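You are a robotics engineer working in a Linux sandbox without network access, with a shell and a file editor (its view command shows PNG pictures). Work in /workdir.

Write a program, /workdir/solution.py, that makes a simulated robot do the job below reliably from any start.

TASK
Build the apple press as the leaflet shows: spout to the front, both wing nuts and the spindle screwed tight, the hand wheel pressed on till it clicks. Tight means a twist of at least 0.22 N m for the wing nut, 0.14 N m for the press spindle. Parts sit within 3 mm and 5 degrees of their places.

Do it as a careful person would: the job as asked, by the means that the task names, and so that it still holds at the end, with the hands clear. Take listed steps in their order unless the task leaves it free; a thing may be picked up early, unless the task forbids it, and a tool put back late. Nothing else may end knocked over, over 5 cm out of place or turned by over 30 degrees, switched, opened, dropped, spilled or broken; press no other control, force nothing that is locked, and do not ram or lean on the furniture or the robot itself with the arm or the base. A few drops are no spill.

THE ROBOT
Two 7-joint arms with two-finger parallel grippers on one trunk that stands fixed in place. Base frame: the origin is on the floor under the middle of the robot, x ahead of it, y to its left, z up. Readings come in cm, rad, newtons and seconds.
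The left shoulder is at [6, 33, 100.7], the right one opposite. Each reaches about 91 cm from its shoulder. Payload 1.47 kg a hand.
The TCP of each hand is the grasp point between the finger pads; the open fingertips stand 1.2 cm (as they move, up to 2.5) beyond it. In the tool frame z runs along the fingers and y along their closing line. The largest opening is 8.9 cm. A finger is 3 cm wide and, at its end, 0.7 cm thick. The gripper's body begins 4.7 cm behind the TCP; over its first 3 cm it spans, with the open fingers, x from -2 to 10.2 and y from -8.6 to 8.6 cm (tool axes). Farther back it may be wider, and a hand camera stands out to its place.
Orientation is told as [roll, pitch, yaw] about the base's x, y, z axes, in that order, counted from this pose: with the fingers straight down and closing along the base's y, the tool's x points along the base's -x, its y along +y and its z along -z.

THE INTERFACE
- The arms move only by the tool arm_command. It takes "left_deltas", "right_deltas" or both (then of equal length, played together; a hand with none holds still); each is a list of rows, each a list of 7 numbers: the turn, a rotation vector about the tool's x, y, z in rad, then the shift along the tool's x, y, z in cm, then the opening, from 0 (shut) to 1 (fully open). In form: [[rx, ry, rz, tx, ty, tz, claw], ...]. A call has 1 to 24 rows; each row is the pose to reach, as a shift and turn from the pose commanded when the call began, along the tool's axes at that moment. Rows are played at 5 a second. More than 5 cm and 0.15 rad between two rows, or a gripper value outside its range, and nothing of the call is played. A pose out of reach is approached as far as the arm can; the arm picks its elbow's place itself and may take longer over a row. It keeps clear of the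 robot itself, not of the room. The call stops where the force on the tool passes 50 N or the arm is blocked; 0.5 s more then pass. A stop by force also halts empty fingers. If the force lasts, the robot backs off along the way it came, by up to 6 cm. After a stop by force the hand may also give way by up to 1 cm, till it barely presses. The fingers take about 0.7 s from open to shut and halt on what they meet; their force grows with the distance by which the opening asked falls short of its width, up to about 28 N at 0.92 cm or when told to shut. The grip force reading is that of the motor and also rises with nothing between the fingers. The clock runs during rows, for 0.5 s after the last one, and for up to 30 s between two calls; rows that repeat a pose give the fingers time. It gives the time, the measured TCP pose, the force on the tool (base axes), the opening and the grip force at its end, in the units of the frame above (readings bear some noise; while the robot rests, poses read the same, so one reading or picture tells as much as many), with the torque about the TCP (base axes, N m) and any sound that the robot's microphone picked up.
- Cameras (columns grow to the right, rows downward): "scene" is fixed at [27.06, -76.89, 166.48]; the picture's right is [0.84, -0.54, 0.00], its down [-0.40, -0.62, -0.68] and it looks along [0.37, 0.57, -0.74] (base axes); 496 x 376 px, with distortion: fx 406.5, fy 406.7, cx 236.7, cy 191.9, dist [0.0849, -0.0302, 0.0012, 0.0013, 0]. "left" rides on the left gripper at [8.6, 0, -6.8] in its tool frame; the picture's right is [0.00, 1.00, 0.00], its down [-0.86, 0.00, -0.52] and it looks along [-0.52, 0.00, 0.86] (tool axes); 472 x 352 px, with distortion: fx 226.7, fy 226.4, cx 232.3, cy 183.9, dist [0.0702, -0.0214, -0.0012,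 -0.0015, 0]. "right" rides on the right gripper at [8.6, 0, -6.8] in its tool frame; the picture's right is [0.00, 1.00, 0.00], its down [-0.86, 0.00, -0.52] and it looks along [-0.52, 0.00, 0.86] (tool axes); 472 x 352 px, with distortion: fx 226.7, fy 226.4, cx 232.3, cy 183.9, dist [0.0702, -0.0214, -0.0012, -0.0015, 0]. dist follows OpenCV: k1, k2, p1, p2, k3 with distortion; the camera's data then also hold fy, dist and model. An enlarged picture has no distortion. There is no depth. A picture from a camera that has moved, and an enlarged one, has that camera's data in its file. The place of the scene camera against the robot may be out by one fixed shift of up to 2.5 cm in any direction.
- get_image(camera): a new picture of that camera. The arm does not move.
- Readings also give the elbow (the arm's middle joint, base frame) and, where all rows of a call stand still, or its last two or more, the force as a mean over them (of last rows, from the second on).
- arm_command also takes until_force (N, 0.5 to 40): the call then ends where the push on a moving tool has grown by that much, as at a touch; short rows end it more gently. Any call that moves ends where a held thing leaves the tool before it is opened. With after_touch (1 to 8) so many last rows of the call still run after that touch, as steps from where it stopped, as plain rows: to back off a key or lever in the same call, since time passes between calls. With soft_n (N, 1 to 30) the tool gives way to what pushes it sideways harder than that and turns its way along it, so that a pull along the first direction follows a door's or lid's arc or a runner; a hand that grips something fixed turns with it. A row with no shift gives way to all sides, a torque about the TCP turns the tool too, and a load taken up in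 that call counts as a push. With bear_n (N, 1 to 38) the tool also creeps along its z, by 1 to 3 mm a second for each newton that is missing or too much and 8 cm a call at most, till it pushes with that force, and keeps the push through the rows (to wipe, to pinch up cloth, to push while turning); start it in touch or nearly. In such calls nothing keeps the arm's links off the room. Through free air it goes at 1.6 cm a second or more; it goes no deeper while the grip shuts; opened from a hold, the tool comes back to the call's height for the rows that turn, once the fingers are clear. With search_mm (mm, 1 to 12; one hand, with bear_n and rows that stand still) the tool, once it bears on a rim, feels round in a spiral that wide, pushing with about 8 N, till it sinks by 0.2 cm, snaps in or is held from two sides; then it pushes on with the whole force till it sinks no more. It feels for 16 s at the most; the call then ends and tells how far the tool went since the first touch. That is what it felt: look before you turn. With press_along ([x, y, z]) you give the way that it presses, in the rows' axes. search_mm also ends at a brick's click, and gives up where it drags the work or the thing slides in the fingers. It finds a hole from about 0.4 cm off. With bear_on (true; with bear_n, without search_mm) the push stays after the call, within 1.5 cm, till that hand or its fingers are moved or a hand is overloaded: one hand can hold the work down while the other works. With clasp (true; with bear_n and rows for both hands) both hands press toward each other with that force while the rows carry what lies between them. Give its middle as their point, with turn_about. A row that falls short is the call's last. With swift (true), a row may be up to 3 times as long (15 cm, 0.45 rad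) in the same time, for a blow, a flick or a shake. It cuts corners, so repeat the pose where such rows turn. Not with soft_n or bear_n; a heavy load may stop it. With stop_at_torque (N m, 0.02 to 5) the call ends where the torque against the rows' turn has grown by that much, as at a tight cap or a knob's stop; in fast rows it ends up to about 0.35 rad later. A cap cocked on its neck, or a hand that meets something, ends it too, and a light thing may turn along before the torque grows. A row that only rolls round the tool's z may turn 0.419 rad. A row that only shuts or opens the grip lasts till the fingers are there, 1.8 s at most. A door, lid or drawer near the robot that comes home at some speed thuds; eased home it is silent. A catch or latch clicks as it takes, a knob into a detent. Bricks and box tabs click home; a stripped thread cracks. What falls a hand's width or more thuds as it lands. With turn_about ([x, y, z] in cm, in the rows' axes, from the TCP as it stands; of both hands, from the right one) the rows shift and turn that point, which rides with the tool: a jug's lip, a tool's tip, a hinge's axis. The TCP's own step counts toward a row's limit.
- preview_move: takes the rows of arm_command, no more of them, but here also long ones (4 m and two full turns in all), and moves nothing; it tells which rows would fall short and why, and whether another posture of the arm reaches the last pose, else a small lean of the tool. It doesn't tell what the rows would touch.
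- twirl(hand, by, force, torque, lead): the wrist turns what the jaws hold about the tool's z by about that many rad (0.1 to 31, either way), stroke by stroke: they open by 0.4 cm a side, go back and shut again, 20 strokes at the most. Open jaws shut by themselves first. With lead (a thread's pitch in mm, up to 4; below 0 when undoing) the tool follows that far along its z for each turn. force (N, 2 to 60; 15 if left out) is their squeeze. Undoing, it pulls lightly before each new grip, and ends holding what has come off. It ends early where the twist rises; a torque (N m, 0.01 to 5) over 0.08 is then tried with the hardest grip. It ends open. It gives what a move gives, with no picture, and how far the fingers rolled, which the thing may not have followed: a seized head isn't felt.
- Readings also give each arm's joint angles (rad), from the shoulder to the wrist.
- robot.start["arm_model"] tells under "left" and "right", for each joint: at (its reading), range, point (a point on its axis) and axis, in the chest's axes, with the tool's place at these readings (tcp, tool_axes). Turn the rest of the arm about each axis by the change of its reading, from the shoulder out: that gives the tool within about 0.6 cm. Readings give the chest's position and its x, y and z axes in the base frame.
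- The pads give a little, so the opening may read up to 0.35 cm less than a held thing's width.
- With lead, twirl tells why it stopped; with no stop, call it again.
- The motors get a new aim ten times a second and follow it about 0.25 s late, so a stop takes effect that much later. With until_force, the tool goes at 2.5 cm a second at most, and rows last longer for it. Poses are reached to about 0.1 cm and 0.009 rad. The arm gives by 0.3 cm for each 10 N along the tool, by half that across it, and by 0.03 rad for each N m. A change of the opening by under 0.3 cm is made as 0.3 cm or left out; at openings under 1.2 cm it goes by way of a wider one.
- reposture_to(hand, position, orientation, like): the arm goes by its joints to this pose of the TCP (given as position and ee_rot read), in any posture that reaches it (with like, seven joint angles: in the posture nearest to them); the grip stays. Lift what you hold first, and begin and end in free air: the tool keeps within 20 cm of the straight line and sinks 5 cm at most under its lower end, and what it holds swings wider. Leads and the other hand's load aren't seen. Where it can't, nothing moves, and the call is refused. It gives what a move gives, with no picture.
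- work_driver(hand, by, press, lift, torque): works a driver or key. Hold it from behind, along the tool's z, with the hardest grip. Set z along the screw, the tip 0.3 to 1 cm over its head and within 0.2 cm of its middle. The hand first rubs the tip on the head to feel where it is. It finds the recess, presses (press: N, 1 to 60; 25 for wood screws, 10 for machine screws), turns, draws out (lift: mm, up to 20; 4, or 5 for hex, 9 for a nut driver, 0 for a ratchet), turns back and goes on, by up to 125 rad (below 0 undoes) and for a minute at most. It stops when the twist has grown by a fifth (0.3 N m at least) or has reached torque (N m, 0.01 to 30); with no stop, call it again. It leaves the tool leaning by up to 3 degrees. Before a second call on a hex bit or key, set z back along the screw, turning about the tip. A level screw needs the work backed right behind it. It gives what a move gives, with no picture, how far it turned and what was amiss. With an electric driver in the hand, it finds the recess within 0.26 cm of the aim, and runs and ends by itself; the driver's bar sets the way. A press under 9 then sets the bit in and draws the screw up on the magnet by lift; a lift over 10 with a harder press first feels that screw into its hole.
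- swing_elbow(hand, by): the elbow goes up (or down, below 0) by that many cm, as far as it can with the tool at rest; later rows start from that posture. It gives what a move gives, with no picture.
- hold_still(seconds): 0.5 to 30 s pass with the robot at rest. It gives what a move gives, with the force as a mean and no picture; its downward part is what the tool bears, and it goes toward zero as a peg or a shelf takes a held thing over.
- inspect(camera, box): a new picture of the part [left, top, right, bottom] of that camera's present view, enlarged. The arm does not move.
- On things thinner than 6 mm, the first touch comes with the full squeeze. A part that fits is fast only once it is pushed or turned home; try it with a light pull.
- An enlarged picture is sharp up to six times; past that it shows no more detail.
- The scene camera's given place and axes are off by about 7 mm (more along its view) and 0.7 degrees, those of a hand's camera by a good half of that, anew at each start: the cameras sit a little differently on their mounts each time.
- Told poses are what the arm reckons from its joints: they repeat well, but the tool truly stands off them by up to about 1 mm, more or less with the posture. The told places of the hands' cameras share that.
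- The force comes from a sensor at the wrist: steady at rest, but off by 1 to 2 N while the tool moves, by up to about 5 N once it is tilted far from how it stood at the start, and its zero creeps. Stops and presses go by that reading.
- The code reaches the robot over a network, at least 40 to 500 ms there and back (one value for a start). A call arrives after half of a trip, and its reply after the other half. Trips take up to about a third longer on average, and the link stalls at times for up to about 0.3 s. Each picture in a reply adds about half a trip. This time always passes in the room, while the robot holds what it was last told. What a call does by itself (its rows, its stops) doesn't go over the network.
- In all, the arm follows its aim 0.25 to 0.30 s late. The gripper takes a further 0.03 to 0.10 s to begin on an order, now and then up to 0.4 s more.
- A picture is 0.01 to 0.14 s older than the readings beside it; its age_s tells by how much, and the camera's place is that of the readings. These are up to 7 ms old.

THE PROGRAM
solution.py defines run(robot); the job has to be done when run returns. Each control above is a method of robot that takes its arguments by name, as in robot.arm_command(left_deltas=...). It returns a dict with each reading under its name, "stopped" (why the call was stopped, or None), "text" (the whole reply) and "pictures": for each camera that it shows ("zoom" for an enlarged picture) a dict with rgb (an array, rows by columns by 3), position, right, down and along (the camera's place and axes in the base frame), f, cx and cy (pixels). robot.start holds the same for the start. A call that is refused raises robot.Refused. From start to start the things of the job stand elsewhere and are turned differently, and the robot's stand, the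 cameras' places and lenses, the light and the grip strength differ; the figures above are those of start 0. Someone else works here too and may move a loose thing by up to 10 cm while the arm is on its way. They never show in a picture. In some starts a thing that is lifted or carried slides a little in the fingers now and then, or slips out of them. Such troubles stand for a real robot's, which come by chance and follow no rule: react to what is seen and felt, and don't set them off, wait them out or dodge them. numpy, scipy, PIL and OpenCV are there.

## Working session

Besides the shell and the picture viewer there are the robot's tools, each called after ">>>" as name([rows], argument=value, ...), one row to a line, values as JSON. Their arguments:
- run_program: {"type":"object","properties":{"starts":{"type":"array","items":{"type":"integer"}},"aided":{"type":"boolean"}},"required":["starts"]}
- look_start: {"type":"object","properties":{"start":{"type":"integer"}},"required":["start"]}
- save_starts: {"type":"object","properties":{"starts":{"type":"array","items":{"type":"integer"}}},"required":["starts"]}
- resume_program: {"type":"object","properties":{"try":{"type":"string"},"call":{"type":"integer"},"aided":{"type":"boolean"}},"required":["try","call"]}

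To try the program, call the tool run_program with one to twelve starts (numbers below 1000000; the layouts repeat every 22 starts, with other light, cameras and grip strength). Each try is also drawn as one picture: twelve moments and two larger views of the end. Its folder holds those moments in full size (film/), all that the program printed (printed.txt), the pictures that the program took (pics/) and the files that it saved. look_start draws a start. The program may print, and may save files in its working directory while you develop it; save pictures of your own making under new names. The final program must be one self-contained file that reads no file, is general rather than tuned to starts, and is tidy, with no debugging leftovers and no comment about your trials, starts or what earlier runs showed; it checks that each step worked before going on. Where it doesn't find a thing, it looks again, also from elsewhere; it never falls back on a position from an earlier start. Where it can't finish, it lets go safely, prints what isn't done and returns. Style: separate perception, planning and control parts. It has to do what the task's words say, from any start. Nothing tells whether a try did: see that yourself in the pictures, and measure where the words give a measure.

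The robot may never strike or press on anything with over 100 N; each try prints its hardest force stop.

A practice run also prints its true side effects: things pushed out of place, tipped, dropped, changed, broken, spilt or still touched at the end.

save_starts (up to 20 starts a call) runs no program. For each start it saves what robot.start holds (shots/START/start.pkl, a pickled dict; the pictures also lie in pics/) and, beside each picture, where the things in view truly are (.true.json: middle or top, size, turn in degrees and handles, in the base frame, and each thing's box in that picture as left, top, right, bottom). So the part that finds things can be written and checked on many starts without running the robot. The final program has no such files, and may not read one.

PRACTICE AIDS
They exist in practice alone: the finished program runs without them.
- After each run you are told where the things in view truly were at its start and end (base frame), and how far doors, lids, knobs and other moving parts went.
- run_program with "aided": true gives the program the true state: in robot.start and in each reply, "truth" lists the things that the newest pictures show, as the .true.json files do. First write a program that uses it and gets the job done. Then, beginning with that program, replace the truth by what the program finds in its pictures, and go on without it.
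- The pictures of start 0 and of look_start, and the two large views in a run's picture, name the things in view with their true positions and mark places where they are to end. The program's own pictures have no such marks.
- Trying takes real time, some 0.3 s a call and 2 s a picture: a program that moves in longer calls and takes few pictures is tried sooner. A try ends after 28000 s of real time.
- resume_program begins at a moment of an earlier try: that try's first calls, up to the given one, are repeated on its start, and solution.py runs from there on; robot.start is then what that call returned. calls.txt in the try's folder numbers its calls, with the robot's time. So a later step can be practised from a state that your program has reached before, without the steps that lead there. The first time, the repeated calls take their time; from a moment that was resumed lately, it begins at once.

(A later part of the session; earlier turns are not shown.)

```bash
cd /workdir && cat src/g_control.py src/h_lookout.py
```

```text
# ======================================================================================
# Control: moving the hands
# ======================================================================================

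FAST, STEADY, SLOW, CREEP = 3.0, 1.0, 0.35, 0.1
ROW_TURN, ROWS_PER_CALL = 0.11, 22
DOWN = turn(y=PI)


def line(start, goal, step):
    """Poses on the straight way between two poses, at most `step` apart."""
    distance, angle = gap(start, goal)
    count = int(max(distance / step, angle / ROW_TURN)) + 1
    return [blend(start, goal, (k + 1) / count) for k in range(count)]


def outward(x, y, z, tilt):
    """A tool pose with the camera on the far side and the fingers tilted away from the robot."""
    return shift(x, y, z) @ turn(z=PI) @ turn(y=tilt) @ DOWN


class Hand:
    """One arm with its gripper and camera.

    `aim` is the pose last commanded, `load` the thing that the hand holds, `grasp` that thing's pose in it,
    and `span` the opening with which it was taken.
    """

    def __init__(self, robot, readings, sounds, name, arm):
        self.robot, self.readings, self.sounds, self.name, self.arm = robot, readings, sounds, name, arm
        self.lens = {key: value for key, value in robot.start["pictures"][name].items() if key != "rgb"}
        self.mount, self.balance = CAMERA_MOUNT, 1.0
        self.aim, self.claw, self.load, self.grasp, self.span = self.pose, 1.0, None, EYE, 0.0
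        self.rest = outward(40, 1.5 * arm.shoulder[1], 112, 25 * DEG)

    def read(self, key):
        return np.array(self.readings[self.name + "_" + key], float)

    @property
    def pose(self):
        return frame(self.read("position"), Rotation.from_euler("xyz", self.read("ee_rot")).as_matrix().T) @ DOWN

    @property
    def joints(self):
        return self.read("joint angles")

    @property
    def width(self):
        return float(self.read("grip_width"))

    @property
    def balls(self):
        return hand_with(self.width, (self.load.kind.shape, self.grasp) if self.load else None)

    def call(self, control, **arguments):
        """Calls a control of the robot and keeps its readings. Gives why it was stopped, or None."""
        try:
            reply = getattr(self.robot, control)(**arguments)
        except self.robot.Refused as refusal:
            raise Trouble("%s was refused: %s" % (control, refusal))
        self.readings.update(reply)
        self.sounds.append(str(reply.get("heard", "")))
        if self.load:
            self.load.pose = self.pose @ self.grasp
            if "left the tool" in (reply["stopped"] or "") or self.width < 0.8 * self.span - 0.1:
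                self.aim = self.pose
                raise Lost(self.load, "slipped")
        return reply["stopped"]

    def rows(self, steps, **guards):
        """Plays rows of (turn, shift), and rests at the last."""
        rows = [[*map(float, step), self.claw] for step in steps]
        return self.call("arm_command", **{self.name + "_deltas": rows + 2 * rows[-1:]}, **guards)

    def follow(self, poses, **guards):
        """Leads the tool through poses, one a row. Gives why it was stopped, or None."""
        for first in range(0, len(poses), ROWS_PER_CALL):
            path = np.array([self.aim, *poses[first:first + ROWS_PER_CALL]])
            stopped = self.rows([(*rotvec(step), *step[:3, 3]) for step in inv(self.aim) @ path[1:]], **guards)
            if stopped:
                way = [pose for a, b in zip(path, path[1:]) for pose in [a, *line(a, b, 0.05)]]
                self.aim = min(way, key=lambda pose: np.linalg.norm((pose - self.pose)[:3, 3])) if guards else self.pose
                return stopped
            self.aim = path[-1]
        return None

    def pass_through(self, poses):
        """Follows poses in free air, checks that the last is reached, and corrects the reckoned aim by it."""
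        stopped = self.follow(poses)
        miss = inv(self.aim) @ self.pose
        shifts, angles = (error - np.clip(error, -grain, grain) for error, grain in ((miss[:3, 3], 0.08), (rotvec(miss), 0.006)))
        self.aim = self.aim @ shift(*shifts) @ turn(*angles)
        if stopped or gap(self.pose, poses[-1])[0] > 1.0:
            raise Trouble("the %s hand did not arrive: %s" % (self.name, stopped or "out of reach"))

    def go(self, goal, step=STEADY):
        distance, angle = gap(self.aim, goal)
        if distance > 0.03 or angle > 0.003:
            self.pass_through(line(self.aim, goal, step))

    def feel(self, goal, step, force):
        """Moves toward a pose till something is touched, and tells whether it was."""
        return self.follow(line(self.aim, goal, step), until_force=force) is not None

    def seek(self, force, width):
        """Bears down, and feels round in a spiral (mm wide) till the load sinks in."""
        self.rows([np.zeros(6)], bear_n=force, search_mm=width, press_along=(-self.aim[2, :3]).tolist())
        self.aim = self.pose

    def twirl(self, angle, lead, torque):
        """Turns a screw stroke by stroke, and tells whether it took the torque. The jaws end open."""
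        stopped = self.call("twirl", hand=self.name, by=angle, lead=float(np.sign(angle) * lead), torque=torque)
        self.aim, self.claw = self.pose, self.width / FULL_OPENING
        return "torque asked" in (stopped or "")

    def relax(self):
        """Stops pushing: the aim goes to where the tool is."""
        if gap(self.aim, self.pose)[0] > 0.15:
            self.follow(line(self.aim, self.pose, SLOW))

    def swing(self, first, last):
        """Leads the tool along the way that it takes when all joints turn at once between two postures."""
        tools = self.arm.chain(np.linspace(first, last, 21))[0]
        steps = np.array([gap(a, b) for a, b in zip(tools, tools[1:])])
        count = 2 + int(1.25 * 20 * (steps / (FAST, ROW_TURN)).max())
        shares = np.linspace(0, 1, count + 1)[1:, None]
        self.pass_through(self.arm.chain(first + (last - first) * (shares - 0.04 * np.sin(2 * PI * shares)))[0])

    def take_posture(self, pose, joints):
        angles = Rotation.from_matrix((pose @ DOWN)[:3, :3]).as_euler("xyz")
        self.call("reposture_to", hand=self.name, position=pose[:3, 3].tolist(), orientation=angles.tolist(), like=joints.tolist())
        self.call("hold_still", seconds=0.6)
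        self.aim = pose if gap(pose, self.pose)[0] < 0.2 else self.pose

    def open_to(self, opening):
        claw = float(np.clip(opening / FULL_OPENING, 0, 1))
        if abs(claw - self.claw) > 0.01:
            self.claw = claw
            self.rows([np.zeros(6)])

    def picture(self, box):
        return self.robot.inspect(camera=self.name, box=[int(side) for side in box])["pictures"]["zoom"]

    def view_of(self, picture, tool, opening, distance=48.0):
        return View(picture, tool @ self.mount, [(finger_screen(round(opening, 1)), tool)], self.balance, distance)

    def pixels(self, points):
        """Where points lie in the camera's whole, distorted picture."""
        p = apply(inv(self.pose @ self.mount), points)
        flat = np.clip(p[:, :2] / np.maximum(p[:, 2:], 1.0), -1.2, 1.2)
        squares, (k1, k2) = (flat ** 2).sum(1, keepdims=True), self.lens["dist"][:2]
        return flat * (1 + k1 * squares + k2 * squares ** 2) * self.lens["f"] + (self.lens["cx"], self.lens["cy"])

    def look(self, points, margin=1.0):
        """An enlarged view that takes in the points, as far as the camera sees them."""
        pixels, size = self.pixels(points), np.array(self.robot.start["pictures"][self.name]["rgb"].shape[1::-1])
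        distance = max(5.0, apply(inv(self.pose @ self.mount), np.mean(points, axis=0))[2])
        border = margin * self.lens["f"] / distance
        low, high = np.clip(pixels.min(0) - border, 0, size), np.clip(pixels.max(0) + border, 0, size)
        half = size * np.clip(((high - low) / size).max(), 1 / 6, 1) / 2
        centre = np.clip((low + high) / 2, half, size - half)
        return self.view_of(self.picture([*centre - half, *centre + half]), self.pose, self.width, distance)


class Mover:
    """Moves the hands about the scene, one at a time, while the other rests at its side."""

    def __init__(self, robot):
        self.readings, self.sounds = dict(robot.start), []
        chest = frame(robot.start["chest position"], robot.start["chest axes"])
        arms = {name: Arm(robot.start["arm_model"][name], chest) for name in ("right", "left")}
        self.hands = {name: Hand(robot, self.readings, self.sounds, name, arm) for name, arm in arms.items()}
        self.scene = Scene()
        self.planner = Planner(arms, self.scene)

    def heard_snap(self):
        return any("snap" in sound or "click" in sound for sound in self.sounds)

    def unfold(self):
        """Brings both arms to rest, in the kind of posture that the planner reckons with."""
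        for hand in self.hands.values():
            hand.take_posture(hand.rest, hand.arm.solve(hand.rest)[0][0])

    def rest(self, hand):
        if gap(hand.pose, hand.rest)[0] > 3:
            self._travel(hand, hand.rest, hand.arm.solve(hand.rest)[0][0])

    def travel(self, hand, goal, joints=None, opening=None):
        """Goes through free air to a pose, and on the way sets the fingers of an empty hand."""
        for other in self.hands.values():
            if other is not hand:
                self.rest(other)
        self._travel(hand, goal, hand.arm.solve(goal, joints)[0][0], opening)

    def _travel(self, hand, goal, joints, opening=None):
        arriving = hand.balls if opening is None else hand_with(opening)
        out, postures, into = self.planner.route(hand.name, (hand.aim, hand.joints, hand.balls), (goal, joints, arriving), [hand.load])
        hand.go(out, STEADY if hand.load else 2 * STEADY)
        if opening is not None:
            hand.claw = min(1.0, opening / FULL_OPENING)
        for first, last in zip(postures, postures[1:]):
            hand.swing(first, last)
        if np.abs(hand.joints - postures[-1]).max() > 0.5:
            hand.take_posture(into, postures[-1])
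        hand.go(goal, STEADY)


# ======================================================================================
# Control: looking about
# ======================================================================================

FINGER_SHOTS = ((0.2, (130, 190, 340, 346)), (0.55, (100, 150, 370, 352)), (1.0, (45, 72, 425, 352)))
FINGER_STATIONS = {"right": -58, "left": 32}
STATIONS = (("left", 47), ("left", 21), ("right", -6), ("right", -33), ("right", -60))
OVERVIEW, TILES = (70, 0, 400, 246), ((138, 95, 326, 235), (138, 0, 326, 140))


def corners_of(thing):
    return apply(thing.pose, np.vstack([solid.corners for solid in thing.kind.shape.solids]))


def ball(point, radius):
    return point + radius * np.vstack([np.eye(3), -np.eye(3)])


class Lookout:
    """Takes pictures with the hands' cameras and keeps the scene up to date."""

    def __init__(self, mover):
        self.mover, self.scene, self.planner, self.hands = mover, mover.scene, mover.planner, mover.hands

    def survey(self, shifted_by=(0, 0)):
        """Pictures of the whole table, as (hand, picture, tool pose, box)."""
        shots = []
        for name, y in STATIONS:
            hand = self.hands[name]
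            self.mover.travel(hand, outward(53 + shifted_by[0], y + shifted_by[1], 112, 31 * DEG), opening=FULL_OPENING)
            shots += [(hand, hand.picture(box), hand.pose, box) for box in (OVERVIEW,) + TILES]
        return shots

    @staticmethod
    def views_for(kind, shots):
        """Large parts are looked for in the overviews, small ones in the enlarged tiles."""
        small = kind.shape.extent < 4.5 and kind.name != "stave"
        return [hand.view_of(picture, tool, FULL_OPENING) for hand, picture, tool, box in shots if (box in TILES) == small]

    def shoot_fingers(self, hand):
        self.mover.travel(hand, outward(70, FINGER_STATIONS[hand.name], 104, 50 * DEG))
        shots = []
        for claw, box in FINGER_SHOTS:
            hand.open_to(claw * FULL_OPENING)
            hand.call("hold_still", seconds=0.6)
            shots.append((hand.picture(box), hand.width))
        return finger_views(shots)

    def sides_of(self, hand, thing, count):
        """Viewpoints on a thing that differ as much as possible."""
        options = [o for o in self.planner.viewpoints(hand.name, thing.middle, 36, hand.balls) if o[0] < 2.6]
        chosen = options[:1]
        while len(chosen) < min(count, len(options)):
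            chosen.append(max(options, key=lambda o: min(gap(o[2], c[2])[1] + 0.02 * gap(o[2], c[2])[0] for c in chosen)))
        return sorted(chosen, key=lambda option: option[3][6]), len(options)

    def calibrate(self, hand, fingers, targets):
        """Finds how the camera sits on the hand, from its fingers and from a part seen from several sides."""
        (sides, _), thing = max(((self.sides_of(hand, thing, 5), thing) for thing in targets), key=lambda e: e[0][1])
        shape, sights = thing.kind.shape, []
        for _, _, pose, joints in sides:
            self.mover.travel(hand, pose, joints)
            view = hand.look(corners_of(thing), 3.0)
            found = track([view], shape, thing.pose, ON_LEVEL, 1.5, ())
            if found.support > 0.45:
                sights.append((view, hand.pose, shape))
                thing.pose = found.pose
        for _ in range(2):
            hand.mount, thing.pose, _ = adjust_mount(hand.mount, fingers, sights, thing.pose)
        return thing.pose[2, 3]

    def get_bearings(self):
        """Calibrates the cameras and finds the table and all that stands on it."""
        scene = self.scene
        fingers = {hand: self.shoot_fingers(hand) for hand in self.hands.values()}
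        shots = self.survey()
        for hand, views in fingers.items():
            hand.mount = adjust_mount(rough_mount(views), views)[0]
            hand.balance = white_balance([picture for owner, picture, _, box in shots if owner is hand and box == OVERVIEW])
        scene.table = Solid("table", 0, 200, outline=table_outline(self.views_for(KINDS["base"], shots), scene.level))
        self.read_survey(shots, ("base", "pan", "disc"))
        targets = scene.of("pan") + scene.of("disc")
        if targets:
            scene.level = float(np.mean([self.calibrate(hand, views, targets) for hand, views in fingers.items()]))
        scene.things.clear()
        self.read_survey(shots, KINDS)
        for thing in [thing for thing in scene.things if thing.kind.colour == "steel"]:
            self.study(thing)
        for kind in KINDS.values():
            holders = scene.of("holder") if kind.name == "spindle" else []
            with contextlib.suppress(Trouble):
                self.find(kind, holders[0].middle if holders else None)

    def read_survey(self, shots, names):
        """Adds the parts that a survey shows and that are not yet known."""
        scene = self.scene
        for kind in (KINDS[name] for name in names):
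            if missing := scene.lacks(kind):
                scene.things += find_parts(self.views_for(kind, shots), kind, scene.table, scene.level,
                                           scene.things + scene.decoys, missing)

    def visit(self, point, distance, hand=None, avoid=()):
        """Brings a camera over a point, and gives its hand; `avoid` lists tool poses that were tried before."""
        options = [(cost + 0.01 * gap(h.pose, pose)[0] + 0.3 * gap(h.pose, pose)[1] + 2.0 * (hand not in (None, h))
                    + sum(2 * ramp(gap(tried, pose)[1], 1.5, 0) for tried in avoid), h, pose, joints)
                   for h in self.hands.values() for reach in (distance, distance + 8)
                   for cost, _, pose, joints in self.planner.viewpoints(h.name, point, reach, hand_with(FULL_OPENING))]
        if not options:
            raise Trouble("no viewpoint")
        _, hand, pose, joints = min(options, key=lambda option: option[0])
        self.mover.travel(hand, pose, joints, FULL_OPENING)
        return hand

    def study(self, thing):
        """Takes a close look at a doubtful part; it is struck from the scene if it turns out to be none."""
        scene, point = self.scene, thing.middle
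        view = self.visit(point, 28).look(ball(point, thing.kind.shape.extent + 2))
        scene.things.remove(thing)
        found = find_parts([view], thing.kind, patch(point, 1.5), scene.level, scene.things, 1)
        scene.things += found
        scene.decoys += [] if found else [thing]
        return bool(found)

    def look_near(self, kind, point, radius, tried):
        """Looks for one part of a kind round a point, from a side that was not yet tried."""
        scene = self.scene
        hand = self.visit(point, 38, avoid=tried)
        tried.append(hand.pose)
        view = hand.look(ball(point, radius + kind.shape.extent))
        found = find_parts([view], kind, patch(point, radius), scene.level, scene.things + scene.decoys, 1)
        scene.things += found
        return bool(found) and self.study(found[0])

    def find(self, kind, near=None):
        """Finds the missing parts of a kind: first near a point, then all over the table."""
        scene, tried = self.scene, []
        for shifted_by in ((0, 0), (4, 8), (-3, -8)):
            for _ in range(2):
                if near is not None and scene.lacks(kind):
                    self.look_near(kind, near * (1, 1, 0) + scene.level * UP, 12, tried)
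            if not scene.lacks(kind):
                return
            known = list(scene.things)
            self.read_survey(self.survey(shifted_by), [kind.name])
            for thing in [thing for thing in scene.things if thing not in known]:
                self.study(thing)
        if scene.lacks(kind):
            raise Trouble("a %s is missing" % kind.name)

    def refit(self, hand, thing, spreads, reach):
        """Fits a thing anew in a fresh picture from where the hand is."""
        view = hand.look(corners_of(thing))
        return view, track([view], thing.kind.shape, thing.pose, spreads, reach, bodies(self.scene.things, [thing]))

    def sight(self, hand, thing, spreads=ON_LEVEL, reach=0.6):
        """Brings a thing's pose up to date, and tells whether it is still there."""
        scene, others = self.scene, bodies(self.scene.things, [thing])
        view, found = self.refit(hand, thing, spreads, reach)
        value, pose = merit([view], thing.kind, found, others), found.pose
        if value < 0.68 and thing.host is None and len(thing.kind.stances) > 1:
            for rival, other_pose in search([view], thing.kind, patch(thing.middle, 1.0), scene.level, others):
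                if rival > value + 0.06:
                    value, pose = rival, other_pose
        if value >= LEAST_MERIT:
            scene.move(thing, pose)
        return value >= LEAST_MERIT

    def confirm(self, thing, spreads=ON_LEVEL):
        """Tells whether a thing is where it is thought to be, by a look from one good viewpoint or two."""
        tried = []
        for _ in range(2):
            hand = self.visit(thing.middle, 24 + thing.kind.shape.extent, avoid=tried)
            tried.append(hand.pose)
            if self.sight(hand, thing, spreads, 1.0):
                return True
        return False

    def relocate(self, thing):
        """Looks for a thing that has gone, and takes what stood in it along to where it is now."""
        scene, company = self.scene, [thing] + self.scene.guests(thing)
        known = scene.things[:] = [other for other in scene.things if other not in company]
        self.find(thing.kind, thing.middle)
        if len(company) > 1 or thing.kind.name == "base":
            found = next(other for other in scene.of(thing.kind.name) if other not in known)
            scene.things[:] = known + company
            scene.move(thing, min((found.pose @ twin for twin in thing.kind.twins), key=lambda pose: gap(pose, thing.pose)[1]))

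    def recover(self, thing):
        """Finds out what has become of a thing that was not where it was expected."""
        root = thing
        while root.host:
            root = root.host
        for suspect in dict.fromkeys([root, thing]):
            loose = suspect.kind.sites and not (suspect.host or suspect.placed)
            if loose or not self.confirm(suspect):
                self.relocate(suspect)

    def check_host(self, hand, host, spreads):
        """Measures, past the load, where the thing stands that is to receive it."""
        _, found = self.refit(hand, host, spreads, 0.6)
        if found.support < 0.35:
            raise Lost(host)
        self.scene.move(host, found.pose)

    def check_grasp(self, hand):
        """Measures how the load lies in the hand."""
        load = hand.load
        view = hand.look(corners_of(load))
        found = fit_held(view, load.kind.shape, load.pose, hand.pose, bodies(self.scene.things, [load]))
        if found.support < 0.3:
            raise Lost(load, "has shifted in the hand")
        hand.grasp, load.pose = inv(hand.pose) @ found.pose, found.pose
        return found
```

```bash
cd /workdir && cat src/i_handling.py src/j_assembly.py src/e_kinematics.py
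```

```text
# ======================================================================================
# Control: taking parts up, putting them down, screwing and pressing
# ======================================================================================

TOUCH, BUMP, DRAG = 5.0, 8.0, 38.0
SEATED, MOST_GIVE = 0.4, 4.4


@dataclass(frozen=True)
class Thread:
    """The pitch (mm) of a screw, and the torque (N m) with which it is tightened."""
    pitch: float
    torque: float


class Handler:
    """Takes parts from berth to berth and fastens them, checking each stage by sight and touch."""

    def __init__(self, mover, lookout):
        self.mover, self.lookout = mover, lookout
        self.scene, self.planner, self.hands = mover.scene, mover.planner, mover.hands

    def reach_for(self, thing, hold, spreads=ON_LEVEL):
        """Brings an open hand round a thing, by a fresh look at it, and gives that hand."""
        hand, thing.pose = self.hands[hold.hand], hold.part
        self.mover.travel(hand, hold.standoff, hold.joints, hold.opening)
        if not self.lookout.sight(hand, thing, spreads):
            self.planner.ban(hold)
            raise Lost(thing)
        tool = thing.pose @ hold.grip.tool
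        if gap(tool, hold.tool)[0] > 0.8 or gap(tool, hold.tool)[1] > 6 * DEG:
            raise Trouble("the %s stands otherwise than was planned for" % thing.kind.name)
        tool = shift(z=-hold.grip.site.sink) @ tool
        hand.go(shift(*hold.away) @ tool)
        if hand.feel(tool, SLOW, BUMP) and hand.feel(tool, SLOW, BUMP):
            self.back_off(hand, thing, hold)
        return hand

    def back_off(self, hand, thing, hold):
        hand.open_to(hold.opening)
        hand.go(shift(*hold.away) @ thing.pose @ hold.grip.tool)
        self.planner.ban(hold)
        raise Lost(thing, "could not be gripped")

    def grip(self, thing, hold):
        hand = self.reach_for(thing, hold)
        hand.open_to(0)
        width = hold.grip.site.width
        if abs(hand.width - width + 0.1) > min(0.4, 0.6 * width):
            self.back_off(hand, thing, hold)
        return hand

    def take(self, thing, move):
        hand = self.grip(thing, move.take)
        self.mover.sounds.clear()
        grasp = inv(hand.pose) @ thing.pose
        hand.load, hand.span, thing.host = thing, hand.width, None
        hand.grasp = shift(y=-apply(grasp, move.take.grip.site.at[:3, 3])[1]) @ grasp
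        hand.go(shift(z=move.source.entry + HOVER) @ hand.aim, 2 * SLOW)
        self.lookout.check_grasp(hand)
        return hand

    def aim(self, hand, berth, pose, spreads):
        """Where the load has to go, by a fresh look at it and at what is to receive it."""
        self.lookout.check_grasp(hand)
        if berth.host is None:
            return pose
        before = berth.host.pose
        self.lookout.check_host(hand, berth.host, spreads)
        return berth.host.pose @ inv(before) @ pose

    def lower(self, hand, pose, entry):
        """Lowers the load to a pose till it bears, and gives by how much it stands proud."""
        tool = pose @ inv(hand.grasp)
        hand.go(shift(z=entry + 0.4) @ tool, SLOW)
        heights = np.arange(entry + 0.4, -1.2, -CREEP)
        heights = heights[(heights > entry - 0.6) | (heights < 0.6) | (np.arange(len(heights)) % 3 == 0)]
        proud = np.inf
        for _ in range(4):
            hand.follow(shifted(tool, heights[heights < hand.aim[2, 3] - tool[2, 3], None] * UP), until_force=TOUCH)
            before, proud = proud, hand.load.pose[2, 3] - pose[2, 3]
            if proud < 0.12 or before - proud < 0.08:
                break
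        return proud

    def insert(self, hand, berth, pose):
        """Lowers the load into a berth, feeling for the way in if need be. Gives the pose reached, or None."""
        for spreads in (NEAR_LEVEL, ON_LEVEL):
            pose = self.aim(hand, berth, pose, spreads)
            if self.lower(hand, pose, berth.entry) < (SEATED if berth.host else HOVER):
                return pose
            if berth.host:
                hand.seek(BUMP, 3)
                proud = hand.load.pose[2, 3] - pose[2, 3]
                if proud < SEATED:
                    hand.feel(shift(z=proud) @ pose @ inv(hand.grasp), CREEP, 3.0)
                    return pose
            hand.go(shift(z=pose[2, 3] + berth.entry + HOVER - hand.load.pose[2, 3]) @ hand.aim, SLOW)
        return None

    def let_go(self, hand, hold):
        hand.relax()
        hand.load = None
        hand.open_to(hold.opening)
        hand.go(shift(*hold.away) @ hand.aim, 2 * SLOW)

    def put(self, hand, hold, berth):
        """Leaves the load in a berth."""
        thing = hand.load
        self.mover.travel(hand, shift(z=berth.entry + HOVER) @ hold.part @ inv(hand.grasp), hold.joints)
        pose = self.insert(hand, berth, hold.part)
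        if pose is None:
            self.planner.ban(hold)
            raise Lost(berth.host or thing, "did not take the " + thing.kind.name if berth.host else "found no footing")
        self.let_go(hand, hold)
        thing.pose, thing.host = pose @ inv(hold.part) @ berth.rest, berth.host
        if not (self.lookout.sight(hand, thing, AS_LEFT) or self.lookout.confirm(thing, AS_LEFT)):
            raise Lost(thing)

    def carry(self, thing, plan):
        """Makes the move that `plan` gives."""
        move = self.planner.routable(thing, plan)
        self.put(self.take(thing, move), move.leave, move.target)
        return move

    def bring(self, thing, goal):
        """Brings a part to its goal, changing the grip on the way where that is needed."""
        for _ in range(4):
            if self.carry(thing, lambda: self.planner.next_move(thing, goal)).target is goal:
                return
        raise Trouble("the %s did not get to its place" % thing.kind.name)

    def set_down(self, hand):
        """Lays whatever the jaws still hold on a free part of the table, and opens them."""
        thing = hand.load
        hand.span = 0.0
        hand.call("hold_still", seconds=1.0)
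        if hand.width > 0.15:
            self.mover.travel(hand, *self.planner.free_ground(hand.name, hand.pose, hand.balls, [thing]))
            hand.feel(shift(z=-4 * HOVER) @ hand.aim, SLOW / 2, TOUCH)
            hand.relax()
        hand.load = None
        hand.open_to(hand.width + 2.4)

    def pull(self, base, hold, offset):
        """Drags the base by one of its posts; the aim runs ahead, as the arm gives under the load."""
        hand = self.grip(base, hold)
        start, way = hand.aim, unit(offset)
        for _ in range(4):
            missing = min(way @ (offset - (hand.pose - start)[:3, 3]), MOST_GIVE - gap(hand.aim, hand.pose)[0])
            if missing < 0.3 or hand.feel(shift(*missing * way) @ hand.aim, SLOW, DRAG):
                break
        moved = (hand.pose - start)[:3, 3] * (1, 1, 0)
        post = np.argmin(np.linalg.norm(posts_of(base.pose) - start[:3, 3], axis=1))
        base.pose = dragged(base.pose, post, moved)[-1]
        self.let_go(hand, hold)
        if not self.lookout.sight(hand, base, reach=1.5):
            raise Lost(base)

    def screw(self, thing, seat, thread):
        """Turns a part that stands on its thread till it is tight on its seat."""
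        hold = self.planner.turning_hold(thing, seat)
        hand = self.reach_for(thing, hold, ON_AXIS)
        for _ in range(16):
            tight = hand.twirl(4 * PI, thread.pitch, thread.torque)
            height = (hand.pose @ inv(hold.grip.tool))[2, 3]
            thing.pose = shift(*thing.pose[:2, 3], height) @ turn(z=yaw_of(hand.pose @ inv(hold.grip.tool)))
            seen = self.lookout.sight(hand, thing, ON_AXIS)
            if tight or not seen:
                break
            hand.go(thing.pose @ hold.grip.tool, SLOW)
        hand.open_to(hold.opening)
        hand.go(shift(*hold.away) @ hand.aim, 2 * SLOW)
        if not (tight and abs(thing.pose[2, 3] - seat[2, 3]) < SEATED):
            raise Trouble("the %s is not tight on its seat" % thing.kind.name)

    def press(self, thing, seat):
        """Pushes a part home with the shut fingers, harder and harder till it is heard to snap on."""
        hold = self.planner.turning_hold(thing, seat)
        hand, top = self.hands[hold.hand], corners_of(thing)[:, 2].max()
        tool = shift(z=top + fingertip(0) - hold.tool[2, 3]) @ hold.tool
        self.mover.travel(hand, shift(z=HOVER) @ tool, hold.joints, 0)
        hand.open_to(0)
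        hand.feel(shift(z=-HOVER) @ tool, SLOW / 2, TOUCH)
        for force in (20.0, 30.0, 40.0, None):
            if not self.mover.heard_snap():
                hand.relax()
                hand.follow(line(hand.aim, shift(z=-MOST_GIVE) @ hand.aim, 0.21), **({"until_force": force} if force else {}))
        hand.relax()
        hand.go(shift(z=3.0) @ tool, 2 * SLOW)
        if not self.mover.heard_snap():
            raise Trouble("the %s did not snap on" % thing.kind.name)
        thing.pose = shift(z=seat[2, 3] - thing.pose[2, 3]) @ thing.pose


# ======================================================================================
# Control: the steps of the leaflet
# ======================================================================================

ATTEMPTS = 10


@dataclass(eq=False)
class Step:
    """A part goes to `place` in the frame of its host, over the length `entry`.

    A part that is fastened first rests higher by `travel`; it is then screwed down or, with no thread, pressed down.
    """
    title: str
    part: str
    host: str = None
    place: np.ndarray = None
    entry: float = 0.0
    travel: float = 0.0
    thread: Thread = None


def leaflet():
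    sides = {"first": -POST_X, "second": POST_X}
    yield Step("base within reach", "base")
    yield Step("juice pan", "pan", "base", shift(z=BASE_TOP), 1.3)
    yield Step("basket disc", "disc", "pan", shift(z=PAN_FLOOR), 1.2)
    for number, k in enumerate((2, 6, 1, 3, 5, 7, 0, 4), 1):
        yield Step("stave %d" % number, "stave", "disc", slot(k), DISC_FACE - SLOT_FLOOR)
    yield Step("basket hoop", "hoop", "disc", shift(z=SLOT_FLOOR + STAVE_LENGTH - HOOP_RECESS), HOOP_RECESS)
    yield Step("pressing plate", "plate", "base", shift(z=BASE_TOP + PAN_FLOOR + DISC_TOP), 5.2)
    for side, x in sides.items():
        yield Step(side + " spacer", "spacer", "base", shift(x, 0, POST_TOP), ROD_TOP - POST_TOP)
    yield Step("cross beam", "beam", "base", shift(z=BEAM_LEVEL), ROD_TOP - BEAM_LEVEL)
    for side, x in sides.items():
        seat = BEAM_LEVEL + BEAM_TOP
        yield Step(side + " wing nut", "nut", "base", shift(x, 0, seat), NUT_SLIDE, ROD_TOP - NUT_SLIDE - seat, Thread(1.25, 0.32))
    yield Step("spindle", "spindle", "beam", shift(z=BUSH_TOP - THREAD_LENGTH), SPINDLE_SLIDE,
               THREAD_LENGTH - SPINDLE_SLIDE, Thread(1.75, 0.21))
    yield Step("hand wheel", "wheel", "spindle", shift(z=COLLAR_TOP), PIN_TOP - COLLAR_TOP - SNAP_DEPTH, SNAP_DEPTH)


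class Assembly:
    """Works through the leaflet, and tries a step again when something has gone wrong."""

    def __init__(self, robot):
        self.mover = Mover(robot)
        self.lookout = Lookout(self.mover)
        self.handler = Handler(self.mover, self.lookout)
        self.scene, self.planner = self.mover.scene, self.mover.planner
        self.steps, self.fitted, self.finished = list(leaflet()), {}, {}

    def undone(self):
        return [step for step in self.steps if self.finished.get(step) not in self.scene.things]

    def place_base(self):
        scene, planner, base = self.scene, self.planner, self.scene.one("base")
        walk = Walk(planner)
        way = walk.plan()
        keep_out = [(base.kind.shape, pose) for pose in way[::3] + way[-1:]]
        for thing in [t for t in scene.things if t is not base and t.kind.sites and walk.room(way, [t]).min() < 1.0]:
            self.handler.carry(thing, lambda: planner.move_aside(thing, keep_out))
        for _ in range(20):
            pull = walk.shortfall(base.pose) > 0 and walk.next_pull(base.pose, scene.things, (7, 5, 3, 1.5))
            if not pull:
                break
            self.handler.pull(base, walk.hold(*pull), pull[1])
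        return base

    def fit_part(self, step):
        """Brings a part to where it rests before it is fastened, and checks that it sits there."""
        scene, host, place = self.scene, self.scene.one(step.host), shift(z=step.travel) @ step.place
        goal = Berth(host.pose @ place, step.entry, host)
        loose = scene.of(step.part, False)
        thing = self.planner.easiest([t for t in loose if t.host is host] or loose, goal)
        self.handler.bring(thing, goal)
        distance, angle = gap(thing.pose, host.pose @ place)
        if distance > 0.25 or angle > 3.5 * DEG:
            raise Trouble("the %s sits askew" % step.part)
        return thing

    def work_on(self, step):
        scene = self.scene
        if self.fitted.get(step) not in scene.things:
            if not scene.of(step.part, False):
                self.lookout.find(KINDS[step.part])
            self.fitted[step] = self.fit_part(step) if step.host else self.place_base()
            self.fitted[step].placed = True
        thing = self.fitted[step]
        if step.thread:
            self.handler.screw(thing, thing.host.pose @ step.place, step.thread)
        elif step.travel:
            self.handler.press(thing, thing.host.pose @ step.place)
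        self.finished[step] = thing

    def free_hands(self):
        """Sets down what is still held, and gives those things."""
        loads = [(hand, hand.load) for hand in self.mover.hands.values() if hand.load]
        for hand, _ in loads:
            self.handler.set_down(hand)
        return [load for _, load in loads]

    def attempt(self, step, lost):
        """One attempt at a step; `lost` lists the things that have to be looked for first."""
        try:
            for thing in self.free_hands():
                lost[:] = [other for other in lost if other is not thing] + [thing]
            while lost:
                self.lookout.recover(lost.pop())
            self.work_on(step)
            self.planner.banned.clear()
        except Trouble as trouble:
            print("%s: %s" % (step.title, trouble))
            lost += [trouble.thing] if isinstance(trouble, Lost) else []

    def build(self):
        self.mover.unfold()
        self.lookout.get_bearings()
        self.go_on()

    def go_on(self):
        attempts, lost = collections.Counter(), []
        while (steps := self.undone()) and attempts[steps[0]] < ATTEMPTS:
            attempts[steps[0]] += 1
            self.attempt(steps[0], lost)

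    def withdraw(self):
        """Lets go of everything and takes the hands out of the way."""
        with contextlib.suppress(Trouble):
            self.free_hands()
        for hand in self.mover.hands.values():
            with contextlib.suppress(Trouble):
                self.mover.rest(hand)


def run(robot):
    assembly = Assembly(robot)
    try:
        assembly.build()
    except Trouble as trouble:
        print(trouble)
    finally:
        assembly.withdraw()
    undone = assembly.undone()
    print("Not done: " + ", ".join(step.title for step in undone) if undone else "The press is built.")


# ======================================================================================
# Planning: the arm's kinematics
# ======================================================================================

def frame(position, axes):
    pose = shift(*position)
    pose[:3, :3] = Rotation.from_matrix(np.transpose(axes)).as_matrix()
    return pose


def shifted(poses, offsets):
    """Poses moved by offsets in the base frame; both broadcast."""
    shape = np.broadcast_shapes(poses.shape[:-2], np.shape(offsets)[:-1])
    moved = np.broadcast_to(poses, shape + (4, 4)).copy()
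    moved[..., :3, 3] += offsets
    return moved


def carried(poses, balls):
    """Balls (x, y, z, radius) that are given in the tool frame, for each of many tool poses."""
    centres = balls[:, :3] @ poses[..., :3, :3].swapaxes(-1, -2) + poses[..., None, :3, 3]
    return np.concatenate([centres, np.broadcast_to(balls[:, 3:], centres.shape[:-1] + (1,))], -1)


class Arm:
    """Forward and inverse kinematics of one arm, for many postures at once."""

    STRAIGHTEST_ELBOW = 2.43
    KEEP_NEAR_ZERO = np.array([0, 0, 0.6, 0, 0.15, 0, 0])

    def __init__(self, model, chest):
        self.rest = np.array(model["at"])
        self.low, self.high = (np.array(model["range"]) + (0.1, -0.1)).T
        self.low[3], self.high[3], self.high[5] = 0.5, self.STRAIGHTEST_ELBOW, 2.3
        self.points, self.axes = apply(chest, model["point"]), unit(model["axis"]) @ chest[:3, :3].T
        self.tool = chest @ frame(model["tcp"], model["tool_axes"])
        self.shoulder = self.points[0]
        self.crosses = np.array([np.cross(np.eye(3), axis) for axis in self.axes])

    def chain(self, joints):
        """Per posture: the tool's pose, a point on each joint's axis and the direction of that axis."""
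        count = len(joints)
        rotation, offset = np.tile(np.eye(3), (count, 1, 1)), np.zeros((count, 3))
        points, axes = np.empty((count, 7, 3)), np.empty((count, 7, 3))
        for k, cross in enumerate(self.crosses):
            points[:, k], axes[:, k] = rotation @ self.points[k] + offset, rotation @ self.axes[k]
            angle = (joints[:, k] - self.rest[k])[:, None, None]
            rotation = rotation @ (np.eye(3) + np.sin(angle) * cross + (1 - np.cos(angle)) * (cross @ cross))
            offset = points[:, k] - rotation @ self.points[k]
        tools = np.tile(EYE, (count, 1, 1))
        tools[:, :3, :3], tools[:, :3, 3] = rotation @ self.tool[:3, :3], rotation @ self.tool[:3, 3] + offset
        return tools, points, axes

    def seeds(self, poses):
        wrists = poses[:, :3, 3] - 25 * poses[:, :3, 2] - self.shoulder
        bearing = np.arctan2(wrists[:, 1], wrists[:, 0])
        outward = np.cos(bearing) * poses[:, 0, 2] + np.sin(bearing) * poses[:, 1, 2]
        joints = np.tile([0, 0.3, 0, 1.7, 0, 0, 0.0], (len(poses), 1))
        joints[:, 0], joints[:, 5] = bearing * self.axes[0, 2], 1.4 - np.arctan2(outward, -poses[:, 2, 2])
        tools, _, axes = self.chain(joints)
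        have, want = tools[:, :3, 0], poses[:, :3, 0]
        joints[:, 6] = np.arctan2((np.cross(have, want) * axes[:, 6]).sum(1), (have * want).sum(1))
        return joints

    def solve(self, poses, seeds=None):
        """Postures for tool poses, with the elbow up, and which of them are good. Given seeds, it stays near them."""
        poses = poses.reshape(-1, 4, 4)
        fresh = seeds is None
        joints = self.seeds(poses) if fresh else np.array(np.broadcast_to(seeds, (len(poses), 7)))
        miss = np.full(len(poses), np.inf)
        active = np.flatnonzero(np.linalg.norm(poses[:, :3, 3] - 24.7 * poses[:, :3, 2] - self.shoulder, axis=1) < 73)
        for round_ in range(24 if fresh else 12):
            if not len(active):
                break
            tools, points, axes = self.chain(joints[active])
            turned = poses[active, :3, :3] @ tools[:, :3, :3].swapaxes(1, 2)
            error = np.hstack([(poses[active, :3, 3] - tools[:, :3, 3]) / 30, Rotation.from_matrix(turned).as_rotvec()])
            miss[active] = np.linalg.norm(error, axis=1)
            jacobian = np.concatenate([np.cross(axes, tools[:, None, :3, 3] - points) / 30, axes], 2)
            bias = -self.KEEP_NEAR_ZERO * joints[active] * (fresh and round_ < 14)
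            error -= (bias[:, None] @ jacobian)[:, 0]
            step = bias + (jacobian @ np.linalg.solve(jacobian.swapaxes(1, 2) @ jacobian + 4e-4 * np.eye(6), error[..., None]))[..., 0]
            largest = np.abs(step).max(1)
            joints[active] += step * np.minimum(1, 0.45 / (largest + 1e-9))[:, None]
            joints[active, 3] = np.minimum(joints[active, 3], self.STRAIGHTEST_ELBOW + 0.1)
            active = active[(largest > 0.01) | (miss[active] > 1e-3)]
        if fresh:
            joints[:, 6] = wrap(joints[:, 6])
        return joints, (miss < 4e-3) & (joints > self.low).all(1) & (joints < self.high).all(1)

    def strain(self, joints):
        """How awkward postures are: stretched, twisted, or near a limit or the wrist's dead point."""
        size = np.abs(joints)
        return (1.5 * ramp(size[:, 3], 2.1, self.STRAIGHTEST_ELBOW) + 1.2 * ramp(size[:, 6], 2.3, 3.0) + 0.05 * size[:, 6]
                + 0.6 * size[:, 2] + 0.3 * size[:, 4] + 0.5 * ramp(size[:, 5], 0.25, 0.0))

    def forearm(self, joints):
        """Balls that cover the forearm and the wrist."""
        _, points, axes = self.chain(joints)
        wrist = points[:, 5]
        back = axes[:, 4] * np.sign(((points[:, 3] - wrist) * axes[:, 4]).sum(1, keepdims=True))
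        centres = np.stack([wrist + length * back for length in (0, 6, 12, 18, 24)], 1)
        return np.concatenate([centres, np.broadcast_to([[6.5], [6], [5.5], [5.5], [5.5]], (len(joints), 5, 1))], 2)
```

>>> run_program(starts=[0,1,2,3], aided=true)

```text
start 0: the program ran to its end; ended at 2058 s after 671 calls; force stops 0; side effects: none; picture: runs/029_start0/film.png
truly, at the start (base frame, cm): apple press base middle [72.4, -10.9, 82.9], turned 94.0 degrees; juice pan middle [80.3, 15.4, 75.2], turned -83.0 degrees; basket disc middle [79.8, -34.1, 75.6], turned -89.0 degrees; basket stave middle [52.5, 25.3, 78.3], turned -88.0 degrees; basket stave middle [52.6, 20.7, 78.3], turned -88.0 degrees; basket stave middle [52.8, 16.1, 78.3], turned -88.0 degrees; basket stave middle [52.9, 11.5, 78.3], turned -88.0 degrees; basket stave middle [58.9, 25.5, 78.3], turned -88.0 degrees; basket stave middle [59.0, 20.9, 78.3], turned -88.0 degrees; basket stave middle [59.2, 16.3, 78.3], turned -88.0 degrees; basket stave middle [59.3, 11.7, 78.3], turned -88.0 degrees; basket hoop middle [85.1, -52.9, 74.8], turned 51.0 degrees; pressing plate middle [70.4, 37.3, 77.1], turned 35.0 degrees; cross beam middle [57.4, -6.3, 75.6], turned 87.0 degrees; brass spacer middle [67.6, -33.7, 76.0], turned -13.0 degrees; brass spacer middle [86.0, -14.4, 76.0], turned 73.0 degrees
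truly, at the end (base frame, cm): apple press base middle [65.6, -11.9, 82.9], turned 103.0 degrees; juice pan middle [67.3, -11.7, 76.5], turned 103.0 degrees; basket disc middle [65.7, -12.1, 77.3], turned -77.0 degrees; basket stave middle [61.6, -9.5, 80.0], turned -122.0 degrees; basket stave middle [68.4, -8.0, 80.0], turned 148.0 degrees; basket stave middle [63.1, -16.2, 80.0], turned 148.0 degrees; basket stave middle [69.9, -14.7, 80.0], turned -122.0 degrees; basket stave middle [70.5, -11.1, 80.0], turned -78.0 degrees; basket stave middle [60.9, -13.2, 80.0], turned -77.0 degrees; basket stave middle [64.6, -7.3, 80.0], turned -167.0 degrees; basket stave middle [66.8, -16.9, 80.0], turned -167.0 degrees; basket hoop middle [65.8, -12.1, 83.2], turned 103.0 degrees; pressing plate middle [65.7, -12.0, 82.0], turned 3.0 degrees; cross beam middle [65.6, -12.0, 89.1], turned 103.0 degrees; brass spacer middle [68.0, -22.5, 85.5], turned -2.0 degrees; brass spacer middle [63.3, -1.4, 85.5], turned 115.0 degrees
base within reach: the base stands otherwise than was planned for
cross beam: the beam is not where it was
undone [] cpu 151

start 1: the program ran to its end; ended at 1386 s after 510 calls; force stops 0; side effects: press nut is still touched; picture: runs/029_start1/film.png
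truly, at the start (base frame, cm): apple press base middle [70.2, -14.6, 82.9], turned -85.0 degrees; juice pan middle [79.8, 10.2, 75.2], turned -93.0 degrees; basket disc middle [80.9, -37.3, 75.6], turned -90.0 degrees; basket stave middle [53.1, 19.1, 78.3], turned -86.0 degrees; basket stave middle [53.4, 14.5, 78.3], turned -86.0 degrees; basket stave middle [53.7, 10.0, 78.3], turned -86.0 degrees; basket stave middle [54.0, 5.4, 78.3], turned -86.0 degrees; basket stave middle [59.5, 19.5, 78.3], turned -86.0 degrees; basket stave middle [59.8, 15.0, 78.3], turned -86.0 degrees; basket stave middle [60.1, 10.4, 78.3], turned -86.0 degrees; basket stave middle [60.4, 5.8, 78.3], turned -86.0 degrees; basket hoop middle [85.3, -56.8, 74.8], turned -99.0 degrees; pressing plate middle [69.7, 30.7, 77.1], turned -158.0 degrees; cross beam middle [55.7, -15.0, 75.6], turned -92.0 degrees; brass spacer middle [65.3, -35.0, 76.0], turned -145.0 degrees; brass spacer middle [86.8, -23.5, 76.0], turned 39.0 degrees
truly, at the end (base frame, cm): apple press base middle [65.9, -16.4, 82.9], turned -87.0 degrees; juice pan middle [64.7, -16.5, 76.5], turned -87.0 degrees; basket disc middle [66.3, -16.3, 77.3], turned -87.0 degrees; basket stave middle [69.9, -19.5, 80.1], turned -132.0 degrees; basket stave middle [69.5, -12.8, 80.1], turned 138.0 degrees; basket stave middle [62.6, -12.9, 80.1], turned -132.0 degrees; basket stave middle [63.0, -20.1, 80.1], turned 138.0 degrees; basket stave middle [61.2, -16.6, 80.1], turned 93.0 degrees; basket stave middle [71.1, -16.1, 80.1], turned 93.0 degrees; basket stave middle [66.6, -21.2, 80.0], turned -177.0 degrees; basket stave middle [66.1, -11.5, 80.0], turned -177.0 degrees; basket hoop middle [65.9, -16.4, 83.2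], turned -87.0 degrees; pressing plate middle [66.0, -16.4, 82.0], turned 164.0 degrees; cross beam middle [65.9, -16.3, 89.1], turned -87.0 degrees; brass spacer middle [65.5, -5.6, 85.5], turned -142.0 degrees; brass spacer middle [66.4, -27.2, 85.5], turned 39.0 degrees
basket hoop: the hoop slipped
first wing nut: no free route for the right hand
first wing nut: no free route for the right hand
first wing nut: no free route for the right hand
first wing nut: no free route for the right hand
first wing nut: no free route for the right hand
first wing nut: no free route for the right hand
first wing nut: no free route for the right hand
first wing nut: no free route for the right hand
first wing nut: no free route for the right hand
first wing nut: no free route for the right hand
undone ['first wing nut'] cpu 136

start 2: the program ran to its end; ended at 1737 s after 605 calls; force stops 0; side effects: none; picture: runs/029_start2/film.png
truly, at the start (base frame, cm): apple press base middle [71.1, -10.1, 82.9], turned -81.0 degrees; juice pan middle [75.6, 19.5, 75.2], turned -103.0 degrees; basket disc middle [80.2, -32.6, 75.6], turned -88.0 degrees; basket stave middle [53.3, 28.4, 78.3], turned -86.0 degrees; basket stave middle [53.6, 23.8, 78.3], turned -86.0 degrees; basket stave middle [53.9, 19.2, 78.3], turned -86.0 degrees; basket stave middle [54.2, 14.7, 78.3], turned -86.0 degrees; basket stave middle [59.6, 28.9, 78.3], turned -86.0 degrees; basket stave middle [60.0, 24.3, 78.3], turned -86.0 degrees; basket stave middle [60.3, 19.7, 78.3], turned -86.0 degrees; basket stave middle [60.6, 15.1, 78.3], turned -86.0 degrees; basket hoop middle [83.7, -53.4, 74.8], turned 161.0 degrees; pressing plate middle [75.5, 38.5, 77.1], turned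 138.0 degrees; cross beam middle [54.4, -8.0, 75.6], turned -96.0 degrees; brass spacer middle [52.5, -33.6, 76.0], turned 62.0 degrees; brass spacer middle [69.2, -33.9, 76.0], turned 6.0 degrees
truly, at the end (base frame, cm): apple press base middle [64.1, -10.2, 82.9], turned -78.0 degrees; juice pan middle [62.7, -10.5, 76.5], turned -78.0 degrees; basket disc middle [64.4, -10.2, 77.3], turned -78.0 degrees; basket stave middle [59.6, -11.2, 80.0], turned -78.0 degrees; basket stave middle [68.5, -12.8, 80.0], turned -123.0 degrees; basket stave middle [61.7, -14.3, 80.0], turned -33.0 degrees; basket stave middle [67.1, -6.0, 80.0], turned 147.0 degrees; basket stave middle [63.4, -5.4, 80.0], turned 12.0 degrees; basket stave middle [69.2, -9.1, 80.0], turned 102.0 degrees; basket stave middle [60.3, -7.4, 80.0], turned -123.0 degrees; basket stave middle [65.4, -14.9, 80.0], turned -168.0 degrees; basket hoop middle [64.5, -10.2, 83.2], turned 102.0 degrees; pressing plate middle [64.3, -10.1, 82.0], turned 105.0 degrees; cross beam middle [64.1, -10.1, 89.1], turned -78.0 degrees; brass spacer middle [66.2, -20.7, 85.5], turned 119.0 degrees; brass spacer middle [62.0, 0.4, 85.5], turned 34.0 degrees
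base within reach: the beam is not where it was
spindle: no free route for the right hand
spindle: no free route for the right hand
spindle: no free route for the right hand
spindle: no free route for the right hand
spindle: no free route for the right hand
undone ['spindle'] cpu 194

start 3: the program ran to its end; ended at 2228 s after 696 calls; force stops 0; side effects: none; picture: runs/029_start3/film.png
truly, at the start (base frame, cm): apple press base middle [72.8, -8.8, 82.9], turned -89.0 degrees; juice pan middle [76.2, 18.9, 75.2], turned -95.0 degrees; basket disc middle [77.3, -31.0, 75.6], turned -85.0 degrees; basket stave middle [53.9, 23.7, 78.3], turned -86.0 degrees; basket stave middle [54.2, 19.1, 78.3], turned -86.0 degrees; basket stave middle [54.5, 14.5, 78.3], turned -86.0 degrees; basket stave middle [54.8, 10.0, 78.3], turned -86.0 degrees; basket stave middle [60.3, 24.1, 78.3], turned -86.0 degrees; basket stave middle [60.6, 19.6, 78.3], turned -86.0 degrees; basket stave middle [60.9, 15.0, 78.3], turned -86.0 degrees; basket stave middle [61.2, 10.4, 78.3], turned -86.0 degrees; basket hoop middle [86.4, -58.8, 74.8], turned 149.0 degrees; pressing plate middle [63.8, 35.2, 77.1], turned 3.0 degrees; cross beam middle [53.4, -9.0, 75.6], turned -93.0 degrees; brass spacer middle [52.3, -32.4, 76.0], turned 38.0 degrees; brass spacer middle [71.1, -46.6, 76.0], turned -160.0 degrees
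truly, at the end (base frame, cm): apple press base middle [63.6, -8.6, 82.9], turned -81.0 degrees; juice pan middle [62.1, -8.8, 76.5], turned -81.0 degrees; basket disc middle [63.7, -8.6, 77.3], turned -81.0 degrees; basket stave middle [67.7, -11.5, 80.0], turned -126.0 degrees; basket stave middle [59.7, -5.7, 80.0], turned 54.0 degrees; basket stave middle [64.5, -13.4, 80.0], turned -171.0 degrees; basket stave middle [63.0, -3.7, 80.0], turned -171.0 degrees; basket stave middle [58.8, -9.4, 80.0], turned -81.0 degrees; basket stave middle [60.8, -12.6, 80.0], turned -36.0 degrees; basket stave middle [66.7, -4.7, 80.0], turned -36.0 degrees; basket stave middle [68.6, -7.9, 80.0], turned -82.0 degrees; basket hoop middle [63.7, -8.5, 83.2], turned 99.0 degrees; pressing plate middle [63.5, -8.6, 82.0], turned -31.0 degrees; cross beam middle [63.5, -8.6, 89.1], turned -82.0 degrees; brass spacer middle [65.3, -19.3, 85.5], turned 35.0 degrees; brass spacer middle [62.0, 2.2, 85.5], turned -104.0 degrees
juice pan: the pan slipped
second spacer: the spacer slipped
undone [] cpu 160
```

View /workdir/runs/029_start0/film.png

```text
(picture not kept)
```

```bash
cd /workdir && for s in 0 1 2; do echo "== $s"; ./tb 029_start$s 5 | head -40; done
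```

```text
== 0
[141] refit base sup 0.71 n421 [-0.024 -0.087 0.] [0. -0. -0.23] err [-0. 0.06 0.07] yaw -0.0 
[151] refit base sup 0.75 n391 [-0.225 -0.184 0.] [0. 0. -1.66] err [0.07 0.04 0.07] yaw -0.1 
[157] refit base sup 0.87 n246 [-0.009 -0.024 0.] [0. -0. -0.17] err [0.06 0.01 0.07] yaw -0.2 
[166] refit base sup 0.84 n275 [-0.205 0.048 0.] [0. 0. 1.13] err [0. -0.05 0.07] yaw -0.3 
[173] refit base sup 0.42 n337 [-0.442 0.553 0.] [0. 0. 2.93] err [0.26 -0.1 0.07] yaw -0.4 
[173] TROUBLE Trouble('the base stands otherwise than was planned for') ['place_base:2403', 'pull:2288', 'grip:2187', 'reach_for:2173']
--
[485] fit_part misfit [0.111 -0.009 -0.] [0. -0. -0.]
[485] ===== cross beam cpu 121
[485] routable beam c3.4 left w3.4 t30>30 [64.03 48.05 74.02] y-179.8 t0.0 -> [65.53 -11.86 87.57] y102.8 t0.0 base
[494] refit beam sup 0.13 n221 [-0.192 -0.524 0.] [-0. 0. -0.] err [2.83 4.22 0.02] yaw 0.2 
[494] sight NOT SEEN beam
[494] TROUBLE Lost('the beam is not where it was') ['carry:2264', 'take:2195', 'grip:2187', 'reach_for:2170']
== 1
[365] routable hoop c2.6 right w1.6 t15>15 [85.75 -56.8 73.96] y81.5 t0.0 -> [66.34 -16.33 82.42] y93.0 t0.0 disc
[372] refit hoop sup 0.66 n235 [-0.409 0.039 0.] [0. -0. -0.1] err [0.04 0.04 -0.03] yaw 0.4 
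[377] grasp hoop sup 0.95 n195 tool-frame [0.067 0.029 -0.163] [-0.02 -0.03 0.22] w 1.6 err [0.1 -0. 0.1] yaw 0.1 
[378] {} -> stopped in row 9: the held thing left the tool; the commanded pose is now the measured one
[378] NOT ARRIVED right [77.3 -55.5 85.79] y-8.8 t164.8 [-0.091 -0.022 2.635] [0.03 0.18 0.16] q0 [-0.374 1.026 0.098 1.093 -0.054 0.768 -0.147] q [-0.374 0.925 0.101 1.0
[378] TROUBLE Lost('the hoop slipped') ['pass_through:1808', 'follow:1798', 'rows:1792', 'call:1786']
== 2
[93] study nut True [58.56 -28.7 74.92] y-173.9 t90.0
[93] ===== base within reach cpu 47
[93] routable beam c0.1 left w3.4 t0>0 [54.37 -7.97 74.02] y84.3 t0.0 -> [64. 44. 74.02] y-150.0 t0.0 None
[98] refit beam sup 0.31 n253 [0.642 -0.58 0.] [0. 0. -0.97] err [0.41 5.05 0.02] yaw -0.7 
[98] sight NOT SEEN beam
[98] TROUBLE Lost('the beam is not where it was') ['carry:2264', 'take:2195', 'grip:2187', 'reach_for:2170']
--
[605] routable spindle c8.9 right w1.0 t21>60 [58.77 -43.18 74.57] y56.7 t81.0 -> [64.08 -10.24 86.61] y101.5 t0.0 beam
[605] ===== spindle cpu 179
[605] routable spindle c8.9 right w1.0 t21>60 [58.77 -43.18 74.57] y56.7 t81.0 -> [64.08 -10.24 86.61] y101.5 t0.0 beam
[605] ===== spindle cpu 187
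[605] routable spindle c8.9 right w1.0 t21>60 [58.77 -43.18 74.57] y56.7 t81.0 -> [64.08 -10.24 86.61] y101.5 t0.0 beam
[605] END SystemExit() ['run:2641', 'go_on:2461', 'attempt:2446', 'work_on:2621']
```

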